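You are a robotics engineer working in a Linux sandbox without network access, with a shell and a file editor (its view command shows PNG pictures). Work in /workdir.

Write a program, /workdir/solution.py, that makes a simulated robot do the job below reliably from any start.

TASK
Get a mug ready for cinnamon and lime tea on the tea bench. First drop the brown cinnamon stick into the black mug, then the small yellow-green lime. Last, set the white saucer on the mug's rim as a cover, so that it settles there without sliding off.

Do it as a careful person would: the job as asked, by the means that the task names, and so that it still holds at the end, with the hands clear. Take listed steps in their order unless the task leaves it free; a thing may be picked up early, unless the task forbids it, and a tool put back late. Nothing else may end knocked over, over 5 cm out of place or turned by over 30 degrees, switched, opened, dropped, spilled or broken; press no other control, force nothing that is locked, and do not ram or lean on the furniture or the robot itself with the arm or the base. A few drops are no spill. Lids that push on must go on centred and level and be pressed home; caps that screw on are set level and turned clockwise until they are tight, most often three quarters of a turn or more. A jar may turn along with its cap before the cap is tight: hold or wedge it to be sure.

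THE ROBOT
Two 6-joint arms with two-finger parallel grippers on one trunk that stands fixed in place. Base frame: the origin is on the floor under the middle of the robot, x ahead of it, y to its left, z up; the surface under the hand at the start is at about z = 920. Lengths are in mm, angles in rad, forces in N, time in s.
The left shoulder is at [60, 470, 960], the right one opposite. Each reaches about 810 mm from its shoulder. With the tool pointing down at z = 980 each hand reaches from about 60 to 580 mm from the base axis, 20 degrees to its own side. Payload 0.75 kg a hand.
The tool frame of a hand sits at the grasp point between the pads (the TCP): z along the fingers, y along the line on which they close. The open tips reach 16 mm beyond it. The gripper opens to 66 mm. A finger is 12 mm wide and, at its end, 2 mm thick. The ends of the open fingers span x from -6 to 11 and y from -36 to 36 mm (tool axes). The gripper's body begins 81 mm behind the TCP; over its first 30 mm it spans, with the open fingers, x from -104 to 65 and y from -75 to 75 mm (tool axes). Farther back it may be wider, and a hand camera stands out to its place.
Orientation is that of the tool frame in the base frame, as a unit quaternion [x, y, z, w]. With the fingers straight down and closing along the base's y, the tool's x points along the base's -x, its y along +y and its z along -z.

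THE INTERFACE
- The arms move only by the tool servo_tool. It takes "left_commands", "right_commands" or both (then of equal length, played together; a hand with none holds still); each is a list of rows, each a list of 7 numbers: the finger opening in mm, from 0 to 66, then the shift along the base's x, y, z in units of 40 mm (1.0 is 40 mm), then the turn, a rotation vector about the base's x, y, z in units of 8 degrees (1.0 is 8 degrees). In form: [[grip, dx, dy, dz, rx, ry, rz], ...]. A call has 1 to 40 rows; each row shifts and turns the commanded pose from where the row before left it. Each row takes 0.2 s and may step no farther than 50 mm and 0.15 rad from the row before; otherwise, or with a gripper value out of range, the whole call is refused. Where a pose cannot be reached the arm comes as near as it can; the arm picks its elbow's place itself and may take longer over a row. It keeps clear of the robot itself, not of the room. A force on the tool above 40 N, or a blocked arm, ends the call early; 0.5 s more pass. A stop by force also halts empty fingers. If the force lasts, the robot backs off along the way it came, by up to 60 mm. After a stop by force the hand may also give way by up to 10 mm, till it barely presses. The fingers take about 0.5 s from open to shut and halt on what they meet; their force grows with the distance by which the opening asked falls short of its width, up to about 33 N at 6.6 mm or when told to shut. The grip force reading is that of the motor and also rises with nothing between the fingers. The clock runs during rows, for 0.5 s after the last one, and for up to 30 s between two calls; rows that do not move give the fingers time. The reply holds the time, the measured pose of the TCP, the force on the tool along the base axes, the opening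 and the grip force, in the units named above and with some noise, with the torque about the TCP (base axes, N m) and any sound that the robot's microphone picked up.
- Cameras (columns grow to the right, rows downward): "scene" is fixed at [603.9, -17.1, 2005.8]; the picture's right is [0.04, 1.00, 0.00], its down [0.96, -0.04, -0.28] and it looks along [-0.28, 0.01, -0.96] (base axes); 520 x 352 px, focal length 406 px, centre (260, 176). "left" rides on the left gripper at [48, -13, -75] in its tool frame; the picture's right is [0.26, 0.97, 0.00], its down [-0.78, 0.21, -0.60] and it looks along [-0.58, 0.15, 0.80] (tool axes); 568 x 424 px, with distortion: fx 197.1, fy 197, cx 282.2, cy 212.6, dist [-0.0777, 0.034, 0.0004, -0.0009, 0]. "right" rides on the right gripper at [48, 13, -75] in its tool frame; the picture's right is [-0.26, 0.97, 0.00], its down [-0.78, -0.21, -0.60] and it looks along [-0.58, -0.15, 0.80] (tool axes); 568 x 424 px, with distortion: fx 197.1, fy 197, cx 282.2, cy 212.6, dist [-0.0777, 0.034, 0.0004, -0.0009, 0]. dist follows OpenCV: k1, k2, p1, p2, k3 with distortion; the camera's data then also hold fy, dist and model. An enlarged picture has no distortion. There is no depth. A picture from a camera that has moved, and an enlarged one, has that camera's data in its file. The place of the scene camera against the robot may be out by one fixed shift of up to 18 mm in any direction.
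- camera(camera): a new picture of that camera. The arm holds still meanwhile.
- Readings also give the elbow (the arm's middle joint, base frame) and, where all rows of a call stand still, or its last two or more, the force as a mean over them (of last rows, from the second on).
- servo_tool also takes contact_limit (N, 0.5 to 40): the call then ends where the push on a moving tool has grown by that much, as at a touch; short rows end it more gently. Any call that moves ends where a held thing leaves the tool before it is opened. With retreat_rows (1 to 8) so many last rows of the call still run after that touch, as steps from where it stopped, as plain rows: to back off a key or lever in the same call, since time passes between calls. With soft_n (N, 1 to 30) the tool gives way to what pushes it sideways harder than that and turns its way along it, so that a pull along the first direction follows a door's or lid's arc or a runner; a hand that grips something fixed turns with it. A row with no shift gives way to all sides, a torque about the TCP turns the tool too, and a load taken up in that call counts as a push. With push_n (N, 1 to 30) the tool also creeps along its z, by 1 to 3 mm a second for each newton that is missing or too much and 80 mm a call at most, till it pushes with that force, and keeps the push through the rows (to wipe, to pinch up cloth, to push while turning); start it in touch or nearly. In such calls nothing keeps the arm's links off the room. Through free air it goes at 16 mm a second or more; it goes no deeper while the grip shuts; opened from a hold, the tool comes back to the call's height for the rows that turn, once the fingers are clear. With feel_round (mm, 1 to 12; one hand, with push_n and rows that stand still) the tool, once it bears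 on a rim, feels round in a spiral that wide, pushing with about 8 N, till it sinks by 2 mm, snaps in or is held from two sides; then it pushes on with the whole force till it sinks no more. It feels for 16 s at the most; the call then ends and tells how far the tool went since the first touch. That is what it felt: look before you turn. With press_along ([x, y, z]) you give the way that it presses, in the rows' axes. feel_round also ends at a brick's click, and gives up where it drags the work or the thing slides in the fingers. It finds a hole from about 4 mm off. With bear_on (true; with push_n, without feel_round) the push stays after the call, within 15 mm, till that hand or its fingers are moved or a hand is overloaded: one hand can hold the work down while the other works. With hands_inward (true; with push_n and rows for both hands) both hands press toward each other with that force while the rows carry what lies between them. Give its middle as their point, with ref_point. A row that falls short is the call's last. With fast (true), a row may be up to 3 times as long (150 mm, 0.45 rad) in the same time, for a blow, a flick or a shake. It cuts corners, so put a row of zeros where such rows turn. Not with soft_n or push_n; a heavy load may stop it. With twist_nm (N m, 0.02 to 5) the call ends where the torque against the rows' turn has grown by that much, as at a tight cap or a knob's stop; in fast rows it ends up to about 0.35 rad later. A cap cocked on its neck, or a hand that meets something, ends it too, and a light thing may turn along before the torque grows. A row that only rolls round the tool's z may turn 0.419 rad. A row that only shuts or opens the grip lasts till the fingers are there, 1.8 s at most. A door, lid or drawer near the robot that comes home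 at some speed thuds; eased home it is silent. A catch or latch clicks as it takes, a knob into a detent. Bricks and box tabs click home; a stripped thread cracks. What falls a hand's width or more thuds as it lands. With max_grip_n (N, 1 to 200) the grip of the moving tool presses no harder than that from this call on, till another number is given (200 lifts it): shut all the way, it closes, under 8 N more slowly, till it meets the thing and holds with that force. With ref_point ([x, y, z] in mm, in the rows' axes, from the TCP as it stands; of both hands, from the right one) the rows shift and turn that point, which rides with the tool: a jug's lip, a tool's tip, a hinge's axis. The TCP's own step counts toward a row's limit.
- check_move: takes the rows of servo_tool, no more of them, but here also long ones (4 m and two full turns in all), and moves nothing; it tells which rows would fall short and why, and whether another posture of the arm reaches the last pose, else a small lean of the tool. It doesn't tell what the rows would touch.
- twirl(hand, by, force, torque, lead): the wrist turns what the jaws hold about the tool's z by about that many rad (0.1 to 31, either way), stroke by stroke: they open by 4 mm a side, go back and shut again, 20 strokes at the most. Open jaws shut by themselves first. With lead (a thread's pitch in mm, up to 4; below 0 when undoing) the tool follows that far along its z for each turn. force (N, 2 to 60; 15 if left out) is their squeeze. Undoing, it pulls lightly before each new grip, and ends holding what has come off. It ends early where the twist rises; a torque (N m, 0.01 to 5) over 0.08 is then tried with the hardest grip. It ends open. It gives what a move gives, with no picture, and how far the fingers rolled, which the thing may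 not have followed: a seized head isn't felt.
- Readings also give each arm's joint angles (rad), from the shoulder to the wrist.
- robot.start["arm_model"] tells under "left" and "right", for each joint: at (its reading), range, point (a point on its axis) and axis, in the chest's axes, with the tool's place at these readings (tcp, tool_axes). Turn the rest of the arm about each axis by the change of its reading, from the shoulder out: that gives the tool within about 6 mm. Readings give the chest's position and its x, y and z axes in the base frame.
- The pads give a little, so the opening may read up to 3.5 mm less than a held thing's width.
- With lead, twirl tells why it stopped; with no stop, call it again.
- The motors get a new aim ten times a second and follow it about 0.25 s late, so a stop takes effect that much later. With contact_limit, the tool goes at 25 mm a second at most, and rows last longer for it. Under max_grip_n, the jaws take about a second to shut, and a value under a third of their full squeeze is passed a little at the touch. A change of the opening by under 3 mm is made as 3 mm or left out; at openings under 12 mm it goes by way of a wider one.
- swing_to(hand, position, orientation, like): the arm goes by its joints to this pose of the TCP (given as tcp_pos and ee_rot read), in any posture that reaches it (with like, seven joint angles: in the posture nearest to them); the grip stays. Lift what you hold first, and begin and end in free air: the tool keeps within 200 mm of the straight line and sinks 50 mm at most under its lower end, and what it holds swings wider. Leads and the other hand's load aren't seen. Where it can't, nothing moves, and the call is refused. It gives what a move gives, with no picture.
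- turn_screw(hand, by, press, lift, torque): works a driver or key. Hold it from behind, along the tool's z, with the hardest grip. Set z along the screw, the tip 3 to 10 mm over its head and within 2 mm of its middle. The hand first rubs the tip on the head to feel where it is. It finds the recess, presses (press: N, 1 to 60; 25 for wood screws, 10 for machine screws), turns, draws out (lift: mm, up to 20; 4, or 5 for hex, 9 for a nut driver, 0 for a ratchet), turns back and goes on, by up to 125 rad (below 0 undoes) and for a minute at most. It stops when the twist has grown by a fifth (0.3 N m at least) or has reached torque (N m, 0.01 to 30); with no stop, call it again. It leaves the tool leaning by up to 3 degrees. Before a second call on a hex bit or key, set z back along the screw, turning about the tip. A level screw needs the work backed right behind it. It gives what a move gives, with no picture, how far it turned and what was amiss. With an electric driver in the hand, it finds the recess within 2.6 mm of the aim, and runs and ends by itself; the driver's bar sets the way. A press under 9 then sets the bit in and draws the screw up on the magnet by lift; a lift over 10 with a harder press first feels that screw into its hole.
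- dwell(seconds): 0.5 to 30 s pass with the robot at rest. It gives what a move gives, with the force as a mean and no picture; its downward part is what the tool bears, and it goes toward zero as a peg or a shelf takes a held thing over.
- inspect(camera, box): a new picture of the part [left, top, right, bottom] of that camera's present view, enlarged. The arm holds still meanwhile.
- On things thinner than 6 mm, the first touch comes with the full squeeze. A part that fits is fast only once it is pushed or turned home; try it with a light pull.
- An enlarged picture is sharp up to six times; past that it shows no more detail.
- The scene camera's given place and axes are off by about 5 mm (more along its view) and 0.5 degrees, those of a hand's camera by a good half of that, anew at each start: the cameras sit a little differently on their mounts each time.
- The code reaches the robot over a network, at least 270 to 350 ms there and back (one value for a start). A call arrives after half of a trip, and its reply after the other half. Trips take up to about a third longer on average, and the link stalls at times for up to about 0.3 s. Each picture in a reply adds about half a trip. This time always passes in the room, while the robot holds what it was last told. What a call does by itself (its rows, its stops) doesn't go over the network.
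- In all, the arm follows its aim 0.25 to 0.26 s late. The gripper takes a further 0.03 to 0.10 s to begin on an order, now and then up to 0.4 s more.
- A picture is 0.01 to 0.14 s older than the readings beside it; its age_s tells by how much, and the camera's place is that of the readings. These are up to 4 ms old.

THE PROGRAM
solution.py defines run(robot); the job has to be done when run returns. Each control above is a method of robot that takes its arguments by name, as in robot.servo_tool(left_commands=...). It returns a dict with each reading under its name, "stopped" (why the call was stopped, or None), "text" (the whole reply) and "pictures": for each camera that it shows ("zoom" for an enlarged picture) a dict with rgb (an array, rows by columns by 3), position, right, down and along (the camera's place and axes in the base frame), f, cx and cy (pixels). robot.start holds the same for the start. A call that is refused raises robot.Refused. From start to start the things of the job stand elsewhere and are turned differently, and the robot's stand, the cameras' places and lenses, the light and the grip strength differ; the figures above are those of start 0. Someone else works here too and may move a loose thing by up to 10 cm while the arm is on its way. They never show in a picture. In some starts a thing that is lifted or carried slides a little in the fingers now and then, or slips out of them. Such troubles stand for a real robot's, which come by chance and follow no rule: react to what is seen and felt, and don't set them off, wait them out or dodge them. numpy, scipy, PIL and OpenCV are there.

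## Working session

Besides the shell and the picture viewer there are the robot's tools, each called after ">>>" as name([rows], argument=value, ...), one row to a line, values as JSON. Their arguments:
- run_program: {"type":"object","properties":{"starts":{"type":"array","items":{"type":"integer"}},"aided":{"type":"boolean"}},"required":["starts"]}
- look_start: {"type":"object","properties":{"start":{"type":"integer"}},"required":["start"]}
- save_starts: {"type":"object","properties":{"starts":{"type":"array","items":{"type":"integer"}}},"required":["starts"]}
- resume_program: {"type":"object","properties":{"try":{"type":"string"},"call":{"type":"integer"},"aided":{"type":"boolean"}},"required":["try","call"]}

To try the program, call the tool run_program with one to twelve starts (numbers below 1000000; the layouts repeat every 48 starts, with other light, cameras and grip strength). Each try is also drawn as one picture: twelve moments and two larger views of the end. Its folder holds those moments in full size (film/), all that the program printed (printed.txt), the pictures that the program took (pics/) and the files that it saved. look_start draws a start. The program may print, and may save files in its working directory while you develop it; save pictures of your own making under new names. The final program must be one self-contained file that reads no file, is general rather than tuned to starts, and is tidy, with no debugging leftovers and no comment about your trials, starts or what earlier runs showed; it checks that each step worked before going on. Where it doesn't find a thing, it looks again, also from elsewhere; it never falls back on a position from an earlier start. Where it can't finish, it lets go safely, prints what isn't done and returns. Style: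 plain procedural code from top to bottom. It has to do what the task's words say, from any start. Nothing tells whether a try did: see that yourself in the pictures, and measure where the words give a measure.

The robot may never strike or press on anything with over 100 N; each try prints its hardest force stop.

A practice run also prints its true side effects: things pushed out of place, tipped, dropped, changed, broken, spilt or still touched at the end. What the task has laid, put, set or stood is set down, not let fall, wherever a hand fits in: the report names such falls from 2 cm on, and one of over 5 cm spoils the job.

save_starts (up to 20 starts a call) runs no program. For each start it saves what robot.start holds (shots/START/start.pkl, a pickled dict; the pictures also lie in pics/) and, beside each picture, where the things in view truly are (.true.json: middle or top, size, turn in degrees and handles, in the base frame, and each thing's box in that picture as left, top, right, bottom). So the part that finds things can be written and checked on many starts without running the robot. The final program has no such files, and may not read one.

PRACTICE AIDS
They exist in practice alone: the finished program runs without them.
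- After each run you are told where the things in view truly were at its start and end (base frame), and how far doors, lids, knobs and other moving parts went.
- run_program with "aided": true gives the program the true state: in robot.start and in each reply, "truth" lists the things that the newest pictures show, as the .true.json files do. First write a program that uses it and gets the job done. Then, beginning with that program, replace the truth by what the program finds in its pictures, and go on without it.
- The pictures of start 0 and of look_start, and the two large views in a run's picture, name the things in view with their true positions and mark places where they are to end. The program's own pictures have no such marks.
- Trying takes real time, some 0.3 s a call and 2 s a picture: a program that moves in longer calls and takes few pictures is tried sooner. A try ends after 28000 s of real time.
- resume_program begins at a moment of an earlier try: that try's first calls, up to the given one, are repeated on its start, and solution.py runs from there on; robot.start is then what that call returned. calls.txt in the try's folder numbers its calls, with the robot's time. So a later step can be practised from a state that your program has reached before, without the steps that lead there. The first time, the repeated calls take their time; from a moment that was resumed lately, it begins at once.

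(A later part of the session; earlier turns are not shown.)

```bash
cd /workdir && ls -la . src dev && cat src/1_head.py
```

```text
.:
total 44
drwxr-xr-x  8 agent agent 4096 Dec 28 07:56 .
drwxr-xr-x 22 root  root  4096 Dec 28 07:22 ..
drwxr-xr-x  2 agent agent 4096 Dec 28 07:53 dev
drwxr-xr-x  2 agent agent 4096 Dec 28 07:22 pics
drwxr-xr-x 19 agent agent 4096 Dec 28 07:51 runs
drwxr-xr-x 34 agent agent 4096 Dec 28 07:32 shots
-rw-r--r--  1 agent agent 6293 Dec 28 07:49 solution.py
drwxr-xr-x  2 agent agent 4096 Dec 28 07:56 src
drwxr-xr-x  3 agent agent 4096 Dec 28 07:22 start0

dev:
total 36
drwxr-xr-x 2 agent agent 4096 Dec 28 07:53 .
drwxr-xr-x 8 agent agent 4096 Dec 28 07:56 ..
-rw-r--r-- 1 agent agent 2086 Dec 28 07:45 exp1.py
-rw-r--r-- 1 agent agent  806 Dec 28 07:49 exp2.py
-rw-r--r-- 1 agent agent  741 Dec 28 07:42 kin.py
-rw-r--r-- 1 agent agent 3357 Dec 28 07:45 motion.py
-rw-r--r-- 1 agent agent 2156 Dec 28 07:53 see.py
-rw-r--r-- 1 agent agent  558 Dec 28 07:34 sheet.py
-rw-r--r-- 1 agent agent 2130 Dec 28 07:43 vis.py

src:
total 32
drwxr-xr-x 2 agent agent  4096 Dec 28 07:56 .
drwxr-xr-x 8 agent agent  4096 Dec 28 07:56 ..
-rw-r--r-- 1 agent agent  2014 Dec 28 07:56 1_head.py
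-rw-r--r-- 1 agent agent  6998 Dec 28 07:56 2_motion.py
-rw-r--r-- 1 agent agent 10184 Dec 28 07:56 3_vision.py
"""Drop the cinnamon stick and then the lime into the mug, and cover the mug with the saucer.

The scene camera finds the things and checks each step. The hand cameras aim the grasps and
drops, since a hand truly lies a little off its readings. Lengths are in mm.
"""
import cv2
import numpy as np
from scipy.ndimage import gaussian_filter1d, maximum_filter
from scipy.optimize import least_squares
from scipy.spatial import cKDTree
from scipy.spatial.transform import Rotation

STICK, LIME, MUG, SAUCER = 'cinnamon stick', 'lime', 'mug', 'saucer'
UP, SIDE = np.array([0.0, 0.0, 1.0]), np.array([0.0, 1.0, 0.0])

# The things. Each is located by one feature: the middle of the stick and of the lime,
# the inner edge of the mug's rim, and the saucer's gold ring.
BENCH = 920.0
HEIGHT = {STICK: BENCH + 6, LIME: BENCH + 19, MUG: BENCH + 98, SAUCER: BENCH + 14}
STICK_LENGTH, LIME_WIDTH, MOUTH_RADIUS, RING_RADIUS = 81.0, 40.5, 35.3, 50.7
OUTLINE = {STICK: (42, BENCH + 12), LIME: (22, BENCH + 42),          # radius, top
           MUG: (55, BENCH + 98), SAUCER: (56, BENCH + 16)}
OPENING = {STICK: 46, LIME: 66, SAUCER: 26}
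SQUEEZE = {STICK: 18, LIME: 15, SAUCER: 200}
HELD_WIDTH = {STICK: (6, 18), LIME: (30, 48), SAUCER: (0.7, 10)}

# The robot.
SHOULDER = {'left': np.array([60.0, 470.0, 960.0]), 'right': np.array([60.0, -470.0, 960.0])}
UPPER_ARM, FOREARM, HAND = np.array([60.0, 0.0, 300.0]), 300.0, 200.0
JOINT_LIMITS = np.array([[-3.0, -1.75, 0.2, -2.9, -1.75, -3.0], [3.0, 1.18, 3.0, 2.9, 2.1, 3.0]])
HAND_CORNERS = np.array([(x, side * y, z) for side in (-1, 1) for x, y, z in [
    (0, 36, 10), (-18, 45, -35), (18, 45, -35), (-25, 75, -81), (25, 75, -81),
    (-104, 25, -81), (-104, 25, -130), (65, 25, -75)]], float)
TRAVEL_HEIGHT = BENCH + 180

arms = {}       # per hand: its readings, its commanded joint angles and what it holds
places = {}     # per thing: where the scene camera last saw it, and its direction


class Trouble(Exception):
    """A step went wrong and has to be begun anew."""
```

```bash
cd /workdir && cat src/2_motion.py
```

```text
# ---------------------------------------------------------------- geometry

def unit(v):
    return v / np.linalg.norm(v)


def flat(v):
    return v * [1, 1, 0]


def turn(axis, angle):
    return Rotation.from_rotvec(axis * angle).as_matrix()


def righting(normal):
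    """The least rotation that sets this normal upright."""
    return Rotation.align_vectors([UP], [normal])[0].as_matrix()


def outward(hand, point):
    """The level direction from the shoulder to a point."""
    return unit(flat(point - SHOULDER[hand]))


def facing(hand, point, pitch, roll=0):
    """The tool pointing away from the shoulder, pitch degrees below level, rolled about itself."""
    x, y, _ = outward(hand, point)
    return turn(UP, np.arctan2(y, x)) @ turn(SIDE, np.radians(90 + pitch)) @ turn(UP, np.radians(roll))


def tool_pose(hand, q):
    upper = turn(UP, q[0]) @ turn(SIDE, q[1])
    fore = upper @ turn(SIDE, q[2])
    rot = fore @ turn(UP, q[3]) @ turn(SIDE, q[4]) @ turn(UP, q[5])
    return SHOULDER[hand] + upper @ UPPER_ARM + FOREARM * fore[:, 2] + HAND * rot[:, 2], rot


def joints_for(hand, pos, rot, spare=0):
    """Joint angles for a tool pose; None unless it is in reach with spare mm left over."""
    wrist = pos - HAND * rot[:, 2] - SHOULDER[hand]
    span, upper = np.linalg.norm(wrist), np.linalg.norm(UPPER_ARM)
    if not 150 < span < upper + FOREARM - 5 - spare:
        return None
    crook = np.arctan2(UPPER_ARM[0], UPPER_ARM[2])
    waist = np.arctan2(wrist[1], wrist[0])
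    shoulder = (np.arccos(wrist[2] / span) - crook
                - np.arccos((upper ** 2 + span ** 2 - FOREARM ** 2) / (2 * upper * span)))
    elbow = crook + np.arccos((span ** 2 - upper ** 2 - FOREARM ** 2) / (2 * upper * FOREARM))
    rest = (turn(UP, waist) @ turn(SIDE, shoulder + elbow)).T @ rot
    twist = np.arctan(rest[1, 2] / rest[0, 2]) if abs(rest[1, 2]) > 1e-6 else 0.0
    rest = turn(UP, -twist) @ rest
    q = np.array([waist, shoulder, elbow, twist,
                  np.arctan2(rest[0, 2], rest[2, 2]), np.arctan2(rest[1, 0], rest[1, 1])])
    return q if np.all((JOINT_LIMITS[0] < q) & (q < JOINT_LIMITS[1])) else None


# ---------------------------------------------------------------- moving

def take_readings(hand, reply):
    arm = arms[hand]
    arm['q'] = np.delete(reply[hand + '_joint angles'], 2) * ([-1, 1, 1, -1, 1, -1] if hand == 'left' else 1)
    arm['pos'], arm['rot'] = tool_pose(hand, arm['q'])
    arm['width'] = reply[hand + '_width']


def usual_lag(hand, q):
    """Reading minus command of each joint, after it has turned up (row 0) or down (row 1)."""
    reach = np.linalg.norm(flat(tool_pose(hand, q)[0] - SHOULDER[hand]))
    return np.array([[-0.004, 0.002, -0.008, 0, -0.003, 0],
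                     [0.004, 0.012 + 5.8e-5 * reach, 0.018, 0, 0.012, 0]])


def play(robot, hand, rows, **options):
    for k in range(0, len(rows), 40):
        reply = robot.servo_tool(**{hand + '_commands': rows[k:k + 40]}, **options)
        take_readings(hand, reply)
        if reply['stopped']:
            raise Trouble(f'the {hand} hand was stopped: {reply["stopped"]}')


def drive(robot, hand, pos, rot, step=25, learn=True):
    """Go to a pose by the joints, step mm a row, leading each joint by what friction holds it back."""
    arm = arms[hand]
    goal = joints_for(hand, pos, rot)
    if goal is None:
        raise Trouble(f'a pose is out of the {hand} hand\'s reach')
    way = goal - arm['q']
    least = np.array([0.002, 0.002, 0.003, np.inf, 0.005, np.inf])
    ways = np.array([way > least, way < -least])
    kept = np.where(np.isfinite(least), arm['q'] - arm['aim'], 0)
    first = arm['q'] - np.select(ways, usual_lag(hand, arm['q']) + arm['extra lag'], kept)
    last = goal - np.select(ways, usual_lag(hand, goal) + arm['extra lag'], kept)
    samples = np.array([tool_pose(hand, q)[0] for q in np.linspace(first, last, 9)])
    length = 8 * np.linalg.norm(np.diff(samples, axis=0), axis=1).max()
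    swing = np.abs(way[[0, 3, 5]]).sum() + abs(way[[1, 2, 4]].sum())
    count = int(np.ceil(max(1, length / step, swing / 0.12)))
    poses = [tool_pose(hand, q) for q in [arm['aim'], *np.linspace(first, last, count + 1)]]
    play(robot, hand, [[arm['grip'], *(p1 - p0) / 40, *Rotation.from_matrix(r1 @ r0.T).as_rotvec(degrees=True) / 8]
                       for (p0, r0), (p1, r1) in zip(poses, poses[1:])])
    arm['aim'] = last
    if learn:
        extra = np.clip(arm['q'] - last - usual_lag(hand, goal), -0.025, 0.025)
        arm['extra lag'] = np.where(ways, extra, arm['extra lag'])
    if arm['holds'] and not holding(hand, arm['holds']):
        raise Trouble(f'the {arm["holds"]} slipped out of the fingers')


def settle(robot, hand, pos, rot, step=15, within=2.5):
    """Go to a pose and correct until the readings agree with it."""
    for _ in range(4):
        drive(robot, hand, pos, rot, step)
        if np.linalg.norm(arms[hand]['pos'] - pos) < within:
            break


def touch_down(robot, hand, pos, rot, way, doubt):
    """Creep along way through pos, give or take doubt mm, until the hand is held up. True if it was."""
    arm = arms[hand]
    settle(robot, hand, pos - way * doubt, rot, step=8)
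    for depth in np.arange(-doubt + 3, doubt + 9, 3):
        before = arm['pos']
        drive(robot, hand, pos + way * depth, rot, learn=False)
        behind = (pos + way * depth - arm['pos'])[2] / way[2]
        if behind > 7 or behind > 3.5 and (arm['pos'] - before)[2] / way[2] < 1.3:
            return True
    return False


def set_grip(robot, hand, opening, squeeze=200):
    arms[hand]['grip'] = opening
    play(robot, hand, [[opening, 0, 0, 0, 0, 0, 0]] * 3, max_grip_n=squeeze)


def holding(hand, name):
    low, high = HELD_WIDTH[name]
    return low < arms[hand]['width'] < high


def let_go(robot, hand, opening):
    arms[hand]['holds'] = None
    set_grip(robot, hand, opening)


def swing(robot, hand, pos, rot):
    """Go to a pose by an absolute command, so that the commanded pose is known again."""
    q = joints_for(hand, pos, rot)
    like = np.insert(q * ([-1, 1, 1, -1, 1, -1] if hand == 'left' else 1), 2, 0)
    take_readings(hand, robot.swing_to(hand=hand, position=pos.tolist(), like=like.tolist(),
                                       orientation=Rotation.from_matrix(rot).as_quat().tolist()))
    arms[hand].update({'aim': q, 'extra lag': np.zeros((2, 6))})


def rise(robot, hand):
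    """Go up to the travelling height, drawing the hand in as far as its reach needs."""
    arm = arms[hand]
    pos = arm['pos'] + UP * max(0, TRAVEL_HEIGHT - arm['pos'][2])
    for back in range(0, 200, 10):
        if joints_for(hand, pos - back * outward(hand, pos), arm['rot'], 10) is not None:
            break
    drive(robot, hand, pos - back * outward(hand, pos), arm['rot'], step=15)


def park(robot, hand):
    """Take the hand out of the scene camera's view of the work."""
    pos = SHOULDER[hand] + [220, 0, 210]
    swing(robot, hand, pos, facing(hand, pos, 80))
```

```bash
cd /workdir && cat src/3_vision.py; cat /tmp/t.py /tmp/mos.py
```

```text
# ---------------------------------------------------------------- pictures

def project(pic, points):
    """Pixel coordinates of points in the base frame."""
    d = (points - pic['position']) @ np.array([pic['right'], pic['down'], pic['along']]).T
    x, y = (d[..., k] / np.maximum(d[..., 2], 1.0) for k in (0, 1))
    k1, k2, p1, p2, _ = pic.get('dist', np.zeros(5))
    r2 = x * x + y * y
    gain = 1 + k1 * r2 + k2 * r2 * r2
    x, y = (x * gain + 2 * p1 * x * y + p2 * (r2 + 2 * x * x),
            y * gain + 2 * p2 * x * y + p1 * (r2 + 2 * y * y))
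    return np.stack([pic['cx'] + pic['f'] * x, pic['cy'] + pic.get('fy', pic['f']) * y], -1)


def sample(pic, image, points):
    """An image's values where the picture shows a grid of points; zero outside of it."""
    uv = np.clip(project(pic, points) - 0.5, -9, 9999).astype(np.float32)
    return cv2.remap(image.astype(np.float32), uv[..., 0], uv[..., 1], cv2.INTER_LINEAR)


def level_grid(centre, span):
    """Points 1 mm apart on the level square that reaches span mm to each side of centre."""
    steps = np.arange(-span, span + 1.0)
    return centre + np.stack(np.meshgrid(steps, steps, [0.0], indexing='ij'), -1)[:, :, 0]


def circle(centre, normal, radius, count=120):
    a = unit(np.cross(SIDE, normal))
    angles = np.linspace(0, 2 * np.pi, count, endpoint=False)[:, None]
    return centre + radius * (np.cos(angles) * a + np.sin(angles) * np.cross(normal, a))


def at_height(pic, point, z):
    """Where the line of sight to a point passes this height."""
    ray = point - pic['position']
    return pic['position'] + ray * (z - pic['position'][2]) / ray[2]


def enlarge(robot, camera, pic, centre, span):
    """A new, enlarged picture of what lies within span mm of centre; pic is the camera's plain view."""
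    size = np.array(pic['rgb'].shape[1::-1], float)
    uv = project(pic, circle(centre, UP, span))
    half = size / 2 * np.clip((np.ptp(uv, axis=0) / size).max(), 1 / 6, 1)
    middle = np.clip((uv.min(0) + uv.max(0)) / 2, half, size - half)
    box = np.clip([middle - half, middle + half], 0, size)
    return robot.inspect(camera=camera, box=box.ravel().tolist())['pictures']['zoom']


def scene_zoom(robot, centre, span):
    return enlarge(robot, 'scene', robot.start['pictures']['scene'], centre, span)


def scene_mosaic(robot):
    """The scene camera's whole view, three times enlarged, joined from the tiles that show the bench."""
    plain = robot.camera(camera='scene')['pictures']['scene']
    pic = dict(plain, rgb=cv2.resize(plain['rgb'], None, fx=3, fy=3),
               f=3 * plain['f'], cx=3 * plain['cx'], cy=3 * plain['cy'])
    size = np.array(plain['rgb'].shape[1::-1]) / 3
    bench = project(plain, np.array([(x, y, BENCH) for x in range(240, 800, 20) for y in range(-500, 500, 20)]))
    for corner in [size * (i, j) for i in range(3) for j in range(3)]:
        if np.all((bench > corner) & (bench < corner + size), axis=1).any():
            tile = robot.inspect(camera='scene', box=[*corner, *corner + size])['pictures']['zoom']
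            k = pic['f'] / tile['f']
            shift = np.array([[k, 0, pic['cx'] - k * tile['cx']], [0, k, pic['cy'] - k * tile['cy']]])
            cv2.warpAffine(tile['rgb'], shift, pic['rgb'].shape[1::-1], pic['rgb'], borderMode=cv2.BORDER_TRANSPARENT)
    return pic


# ---------------------------------------------------------------- finding things
# Each finder searches span mm round a guess and returns its finds, best first. A find is the
# feature's place, with the distance from the camera reckoned from its size, and a direction:
# along the stick, or normal to a circle.

def brown(rgb):
    red, green, blue = np.moveaxis(rgb, -1, 0)
    return (red - green > 0.08 * red + 10) & (red > 70) & (red - blue > 0.2 * red)


def yellow_green(rgb):
    red, green, blue = np.moveaxis(rgb, -1, 0)
    return green - blue - 2 * np.maximum(red - green, 0) > 0.3 * green + 10


def patches(grid, mask):
    """Middle, long direction, length, width and cells of each patch in a mask over a level grid."""
    mask = cv2.morphologyEx(mask.astype(np.uint8), cv2.MORPH_OPEN, np.ones((2, 2)))
    mask = cv2.morphologyEx(mask, cv2.MORPH_CLOSE, np.ones((7, 7)))
    count, labels, stats, _ = cv2.connectedComponentsWithStats(mask)
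    for k in range(1, count):
        if 250 < stats[k, cv2.CC_STAT_AREA] < 4000:
            cells = labels == k
            points = grid[cells]
            ways = np.linalg.eigh(np.cov(points.T))[1][:, :0:-1]
            low, high = np.percentile((points - points.mean(0)) @ ways, [0.5, 99.5], axis=0)
            yield points.mean(0) + ways @ (low + high) / 2, ways[:, 0], *(high - low + 1), cells


def by_size(pic, point, ratio):
    return pic['position'] + (point - pic['position']) * ratio


def find_stick(pic, guess, span):
    grid = level_grid(guess, span + 45)
    rgb = sample(pic, pic['rgb'], grid)
    finds = []
    for middle, way, length, width, cells in patches(grid, brown(rgb)):
        red, _, blue = np.median(rgb[cells], axis=0)
        odd = abs(length - STICK_LENGTH) / 16 + abs(width - 13) / 6 + max(0, 0.45 - blue / red) / 0.15
        if odd < 1.6:
            finds.append((odd, by_size(pic, middle, STICK_LENGTH / length), way))
    return [find[1:] for find in sorted(finds, key=lambda find: find[0])]


def find_lime(pic, guess, span):
    grid = level_grid(guess, span + 30)
    finds = []
    for middle, _, length, width, cells in patches(grid, yellow_green(sample(pic, pic['rgb'], grid))):
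        slant = abs(unit(middle - pic['position'])[2])
        size = np.sqrt(length * width * slant)
        odd = abs(size - LIME_WIDTH) / 10 + abs(length * slant / width - 1) / 0.4
        if odd < 1.3 and cells.sum() > 0.55 * length * width:
            finds.append((odd, by_size(pic, middle, LIME_WIDTH / size), UP))
    return [find[1:] for find in sorted(finds, key=lambda find: find[0])]


def ring_mean(image, inner, outer):
    steps = np.arange(-60, 61)
    radii = np.hypot(*np.meshgrid(steps, steps))
    kernel = ((radii >= inner) & (radii <= outer)).astype(np.float32)
    return cv2.filter2D(image, -1, kernel / kernel.sum())


def peaks(grid, score, span, count):
    best = (score == maximum_filter(score, 31)) & (score > 0)
    best &= np.abs(grid - grid.mean((0, 1))).max(-1) <= span
    return grid[best][np.argsort(-score[best])[:count]]


def fit_circle(pic, pixels, centre, normal, radius, slack):
    """The circle in space that runs through most of these pixels, and the share of it that they cover.

    The guess may be off by about slack mm.
    """
    tilt_axes = circle(np.zeros(3), normal, 1, 4)[:2]
    per_mm = pic['f'] / np.linalg.norm(centre - pic['position'])

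    def outline(x):
        return project(pic, circle(x[:3], unit(normal + x[3:] @ tilt_axes), radius, 240))

    def misfit(x, scale):
        uv = outline(x)
        nearest = cKDTree(uv).query(pixels)[1]
        along = (np.roll(uv, 1, 0) - np.roll(uv, -1, 0))[nearest]
        off = pixels - uv[nearest]
        across = (off[:, 0] * along[:, 1] - off[:, 1] * along[:, 0]) / np.linalg.norm(along, axis=1)
        return np.append(np.arctan(across / per_mm / scale), 3 * x[3:])

    x = np.append(centre, [0, 0])
    for scale in np.geomspace(slack, 2.0, 3):
        x = least_squares(misfit, x, args=(scale,), x_scale=[1, 1, 1, 0.02, 0.02], max_nfev=25).x
    cover = np.mean(cKDTree(pixels).query(outline(x))[0] < 1.0 * per_mm + 1)
    return x[:3], unit(normal + x[3:] @ tilt_axes), cover


def gold_line(pic):
    """A mask of thin yellow lines on white."""
    rgb = pic['rgb'].astype(np.float32)
    ground = cv2.morphologyEx(rgb, cv2.MORPH_CLOSE, np.ones((13, 13)))
    dip = ground - rgb
    return (ground.min(-1) > 130) & (dip[..., 2] > 1.4 * dip[..., 0] + 22) & (rgb[..., 0] > rgb[..., 2] + 15)


def fit_ring(pic, mask, centre, normal, slack):
    """The saucer's gold ring near a guess, as a list of one find or none."""
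    pixels = np.argwhere(mask)[:, ::-1] + 0.5
    if len(pixels):
        per_mm = pic['f'] / np.linalg.norm(centre - pic['position'])
        gaps = cKDTree(project(pic, circle(centre, normal, RING_RADIUS))).query(pixels)[0]
        pixels = pixels[gaps < 2 * slack * per_mm]
    if len(pixels) < 60:
        return []
    centre, normal, cover = fit_circle(pic, pixels[::1 + len(pixels) // 900], centre, normal, RING_RADIUS, slack)
    return [(centre, normal)] if cover > 0.35 else []


def find_saucer(pic, guess, span):
    grid, mask = level_grid(guess, span + 60), gold_line(pic)
    score = ring_mean(sample(pic, mask, grid), RING_RADIUS - 5, RING_RADIUS + 5)
    return [find for peak in peaks(grid, score, span, 2) for find in fit_ring(pic, mask, peak, UP, 7)]


def find_mug(pic, guess, span):
    """The mug is told by the sharp step from its pale inside to its black rim."""
    grid, light = level_grid(guess, span + 45), np.log(pic['rgb'].mean(-1) + 15)
    view = sample(pic, light, grid)
    view[view == 0] = np.median(light)
    score = ring_mean(view, MOUTH_RADIUS - 6, MOUTH_RADIUS - 1) - ring_mean(view, MOUTH_RADIUS + 1, MOUTH_RADIUS + 4)
    finds = []
    for centre in peaks(grid, score, span, 2 + span // 100):
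        normal = UP
        for slack in (8, 4, 2):
            radii = MOUTH_RADIUS + np.arange(-slack, slack + 0.1, 0.25)
            spokes = np.stack([circle(centre, normal, radius) for radius in radii], 1)
            fall = -gaussian_filter1d(sample(pic, light, spokes), 2, axis=1, order=1, mode='nearest')
            edge = spokes[np.arange(len(spokes)), fall.argmax(1)][fall.max(1) > 0.02]
            if len(edge) < 30:
                break
            centre, normal, cover = fit_circle(pic, project(pic, edge), centre, normal, MOUTH_RADIUS, slack)
        else:
            inside, rim = (sample(pic, light, circle(centre, normal, MOUTH_RADIUS + d)[None]) for d in (-4, 2))
            if cover > 0.5 and np.median(inside - rim) > 0.3:
                finds.append((-cover * np.median(inside - rim), centre, normal))
    return [find[1:] for find in sorted(finds, key=lambda find: find[0])]


FINDER = {STICK: find_stick, LIME: find_lime, MUG: find_mug, SAUCER: find_saucer}


import sys,pickle,time; sys.path.insert(0,'/workdir/dev'); sys.path.insert(0,'/tmp')
from mos import mosaic
for f in('1_head','2_motion','3_vision'): exec(open(f'/workdir/src/{f}.py').read())
np.set_printoptions(precision=1,suppress=True,linewidth=200)
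for s in (0,6,8,10,12,16,19,24,25,30):
    d=pickle.load(open(f'runs/007_start{s}/data.pkl','rb')); p=mosaic(d); T={t['name']:t for t in d['truth']}
    o=f'{s:2d}'; t0=time.time(); Z=''
    for n in FINDER:
        c=np.array(T[n]['centre']); c[2]=HEIGHT[n]
        if n==MUG: y=np.radians(T[n]['yaw']); c=c-18*np.array([np.cos(y),np.sin(y),0])
        F=FINDER[n](p,np.array([500,0,HEIGHT[n]]),500)
        o+=' |'+n[:4]+' '+' '.join('(%.0f,%.0f)'%(np.linalg.norm(at_height(p,x,HEIGHT[n])-c),x[2]-c[2]) for x,_ in F)
        if n in d['zoom']:
            F=FINDER[n](d['zoom'][n],c,40); Z+=' zoom '+' '.join(str(x-c)+'%.1f'%np.degrees(np.arccos(w[2])) for x,w in F)
    print(o,Z,'%.1fs'%(time.time()-t0))
import sys; sys.path.insert(0,'/workdir/dev')
from vis import *
import pickle
def mosaic(d):
    p=dict(d['full']); k=3
    for key in('f','cx','cy'): p[key]*=k
    img=cv2.resize(p['rgb'],None,fx=k,fy=k)
    for t in d['tiles']:
        s=p['f']/t['f']; M=np.array([[s,0,p['cx']-s*t['cx']],[0,s,p['cy']-s*t['cy']]])
        cv2.warpAffine(t['rgb'],M,img.shape[1::-1],img,borderMode=cv2.BORDER_TRANSPARENT)
    p['rgb']=img; return p
if __name__=='__main__':
    rows=[];z=[]
    for s in (0,6,8,16,24,25):
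        d=pickle.load(open(f'runs/007_start{s}/data.pkl','rb')); p=mosaic(d); print([(round(t['f']/d['full']['f'],3)) for t in d['tiles']])
        X,Y=np.meshgrid(np.arange(250,780,1.1),np.arange(-480,420,1.1),indexing='ij')
        uv=(project(p,np.stack([X,Y,0*X+930],-1))-.5).astype(np.float32)
        rows.append(cv2.remap(p['rgb'],uv[...,0],uv[...,1],cv2.INTER_LINEAR))
    cv2.imwrite('/tmp/a.png',np.vstack([np.hstack(rows[i:i+2]) for i in(0,2,4)])[...,::-1])
```

View /workdir/start0/pics/000_scene.png

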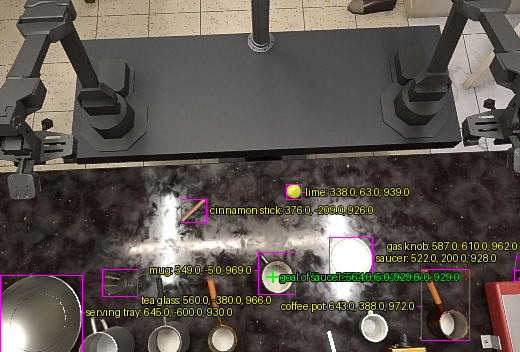

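```bash
cd /workdir && python dev/mos.py 2>/dev/null; cp /tmp/mos.py dev/mos.py; cp /tmp/t.py dev/t_scene.py; python /tmp/mos.py; cat dev/exp1.py dev/exp2.py dev/sheet.py; ls runs runs/006_start0 runs/006_start0/pics
```

```text
[2.998, 3.0, 2.998, 2.999, 2.998, 3.0]
[2.998, 3.0, 2.998, 2.999, 2.998, 3.0]
[3.0, 2.998, 3.0, 2.999, 2.998, 2.999, 3.0, 2.998, 3.0]
[3.0, 2.998, 3.0, 2.999, 2.998, 2.999, 2.998, 3.0]
[3.001, 2.998, 3.001, 2.999, 2.998, 2.999, 3.001, 2.998, 3.001]
[3.0, 2.998, 3.0, 2.999, 2.998, 2.999, 3.0, 2.998]
def run(robot):
    np.set_printoptions(precision=1,suppress=True)
    T={t['name']:t for t in robot.start['truth']}
    print(T['saucer'])
    setup(robot); h='left'; a=arms[h]
    c=np.array(T['saucer']['centre'])+[0,0,8]
    th=47; W=26; roll=-90; tiltp=0; tiltr=0
    grip(robot,h,W)
    def pose(c,rt,back):
        u=c-SHOULDER[h];u[2]=0;u/=np.linalg.norm(u)
        t=np.radians(th); z=u*np.cos(t)-UP*np.sin(t); upt=u*np.sin(t)+UP*np.cos(t)
        p=c-u*rt-UP*14.5-(16+back)*z+upt*W/2
        return p,facing(h,p,th-tiltp,roll-tiltr)
    def look(c,n=UP,span=36):
        pic=robot.camera(camera=h)['pictures'][h]; g=pic['rgb'].mean(2)
        c,n,q,e=fit(pic,coarse(pic,c,56,g,span),n,56,g)
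        Rc=Rot.align_vectors([UP],[n])[0]
        return c,n,Rc,q
    for back in (90,40,25):
        move(robot,h,*pose(c,45,back))
        c1,n,Rc,q=look(c)
        c=a['pos']+Rc.apply(c1-a['pos'])
        u=c-SHOULDER[h];u[2]=0;u/=np.linalg.norm(u)
        rv=Rc.as_rotvec(degrees=True); tiltp=rv@np.cross(UP,u); tiltr=rv@u/np.cos(np.radians(th))
        print('look',c,'tilt',tiltp,tiltr,q)
    for rt,back in ((45,0),(45,-3),(40,-3)):
        move(robot,h,*pose(c,rt,back),step=6,tries=1,free=False)
        c1,n,Rc,q=look(c,span=12); print('in tool',(c1-a['pos'])@a['rot'],'horizontal',Rc.apply(c1-a['pos'])@u,'z',Rc.apply(c1-a['pos'])[2],q)
    print('width',grip(robot,h,0,4),a['r'][h+'_grasp_force'],a['pos'],a['force'])
    r=robot.camera(camera=h); print([t for t in r['truth'] if t['name']=='saucer'])
    p=a['pos']+[0,0,70]
    move(robot,h,p,facing(h,p,36,roll-tiltr),step=8,tries=1); print(a['width'])
    c1,n,Rc,q=look(p+u*50+UP*5,span=15); print('held',(c1-a['pos'])@a['rot'],'n tool',100*n@a['rot'],q)
    r=robot.camera(camera='scene'); print([t for t in r['truth'] if t['name']=='saucer'])
    uv=project(r['pictures']['scene'],p+u*30)
    robot.inspect(camera='scene',box=[int(uv[0]-43),int(uv[1]-30),int(uv[0]+43),int(uv[1]+30)])
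    robot.dwell(seconds=10)
    c1,n,Rc,q=look(p+u*50+UP*5,span=15); print('held',(c1-a['pos'])@a['rot'],'n tool',100*n@a['rot'],q)
def run(robot):
    T={t['name']:t for t in robot.start['truth']}
    setup(robot)
    r=robot.camera(camera='scene'); p=r['pictures']['scene']; out={'full':p,'truth':r['truth'],'tiles':[],'zoom':{}}
    X,Y=np.meshgrid(np.arange(220,780,20.),np.arange(-480,420,20.)); uv=project(p,np.stack([X,Y,0*X+930],-1)).reshape(-1,2)
    for i in range(3):
        for j in range(3):
            b=[i*520/3,j*352/3,(i+1)*520/3,(j+1)*352/3]
            if ((uv>b[:2])&(uv<b[2:])).all(1).sum()>3: out['tiles'].append(robot.inspect(camera='scene',box=b)['pictures']['zoom'])
    for n in('saucer','mug'):
        u,v=project(p,np.array(T[n]['centre'])+[0,0,40*(n=='mug')])
        out['zoom'][n]=robot.inspect(camera='scene',box=[u-52,v-35.2,u+52,v+35.2])['pictures']['zoom']
    pickle.dump(out,open('data.pkl','wb'))
import sys
from PIL import Image, ImageDraw
out,cols,scale=sys.argv[1],int(sys.argv[2]),float(sys.argv[3]); fs=sys.argv[4:]
ims=[Image.open(f).convert('RGB') for f in fs]
ims=[i.resize((int(i.width*scale),int(i.height*scale)),Image.LANCZOS) for i in ims]
w=max(i.width for i in ims);h=max(i.height for i in ims)
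W=Image.new('RGB',(w*cols,h*((len(ims)+cols-1)//cols)))
for k,(i,f) in enumerate(zip(ims,fs)):
    ImageDraw.Draw(i).text((3,3),'/'.join(f.split('/')[-3:]).replace('pics/',''),fill=(0,255,255))
    W.paste(i,((k%cols)*w,(k//cols)*h))
W.save(out)
runs:
003_start0
004_start0
005_start0
005_start3
006_start0
006_start1
006_start15
007_start0
007_start10
007_start12
007_start16
007_start19
007_start24
007_start25
007_start30
007_start6
007_start8

runs/006_start0:
calls.txt
film
film.png
pics
printed.txt
solution.py

runs/006_start0/pics:
000_left.json
000_left.png
000_right.json
000_right.png
000_scene.json
000_scene.png
008_left.json
008_left.png
010_left.json
010_left.png
013_left.json
013_left.png
015_left.json
015_left.png
018_left.json
018_left.png
020_left.json
020_left.png
022_left.json
022_left.png
025_left.json
025_left.png
026_scene.json
026_scene.png
027_zoom.json
027_zoom.png
030_left.json
030_left.png
```

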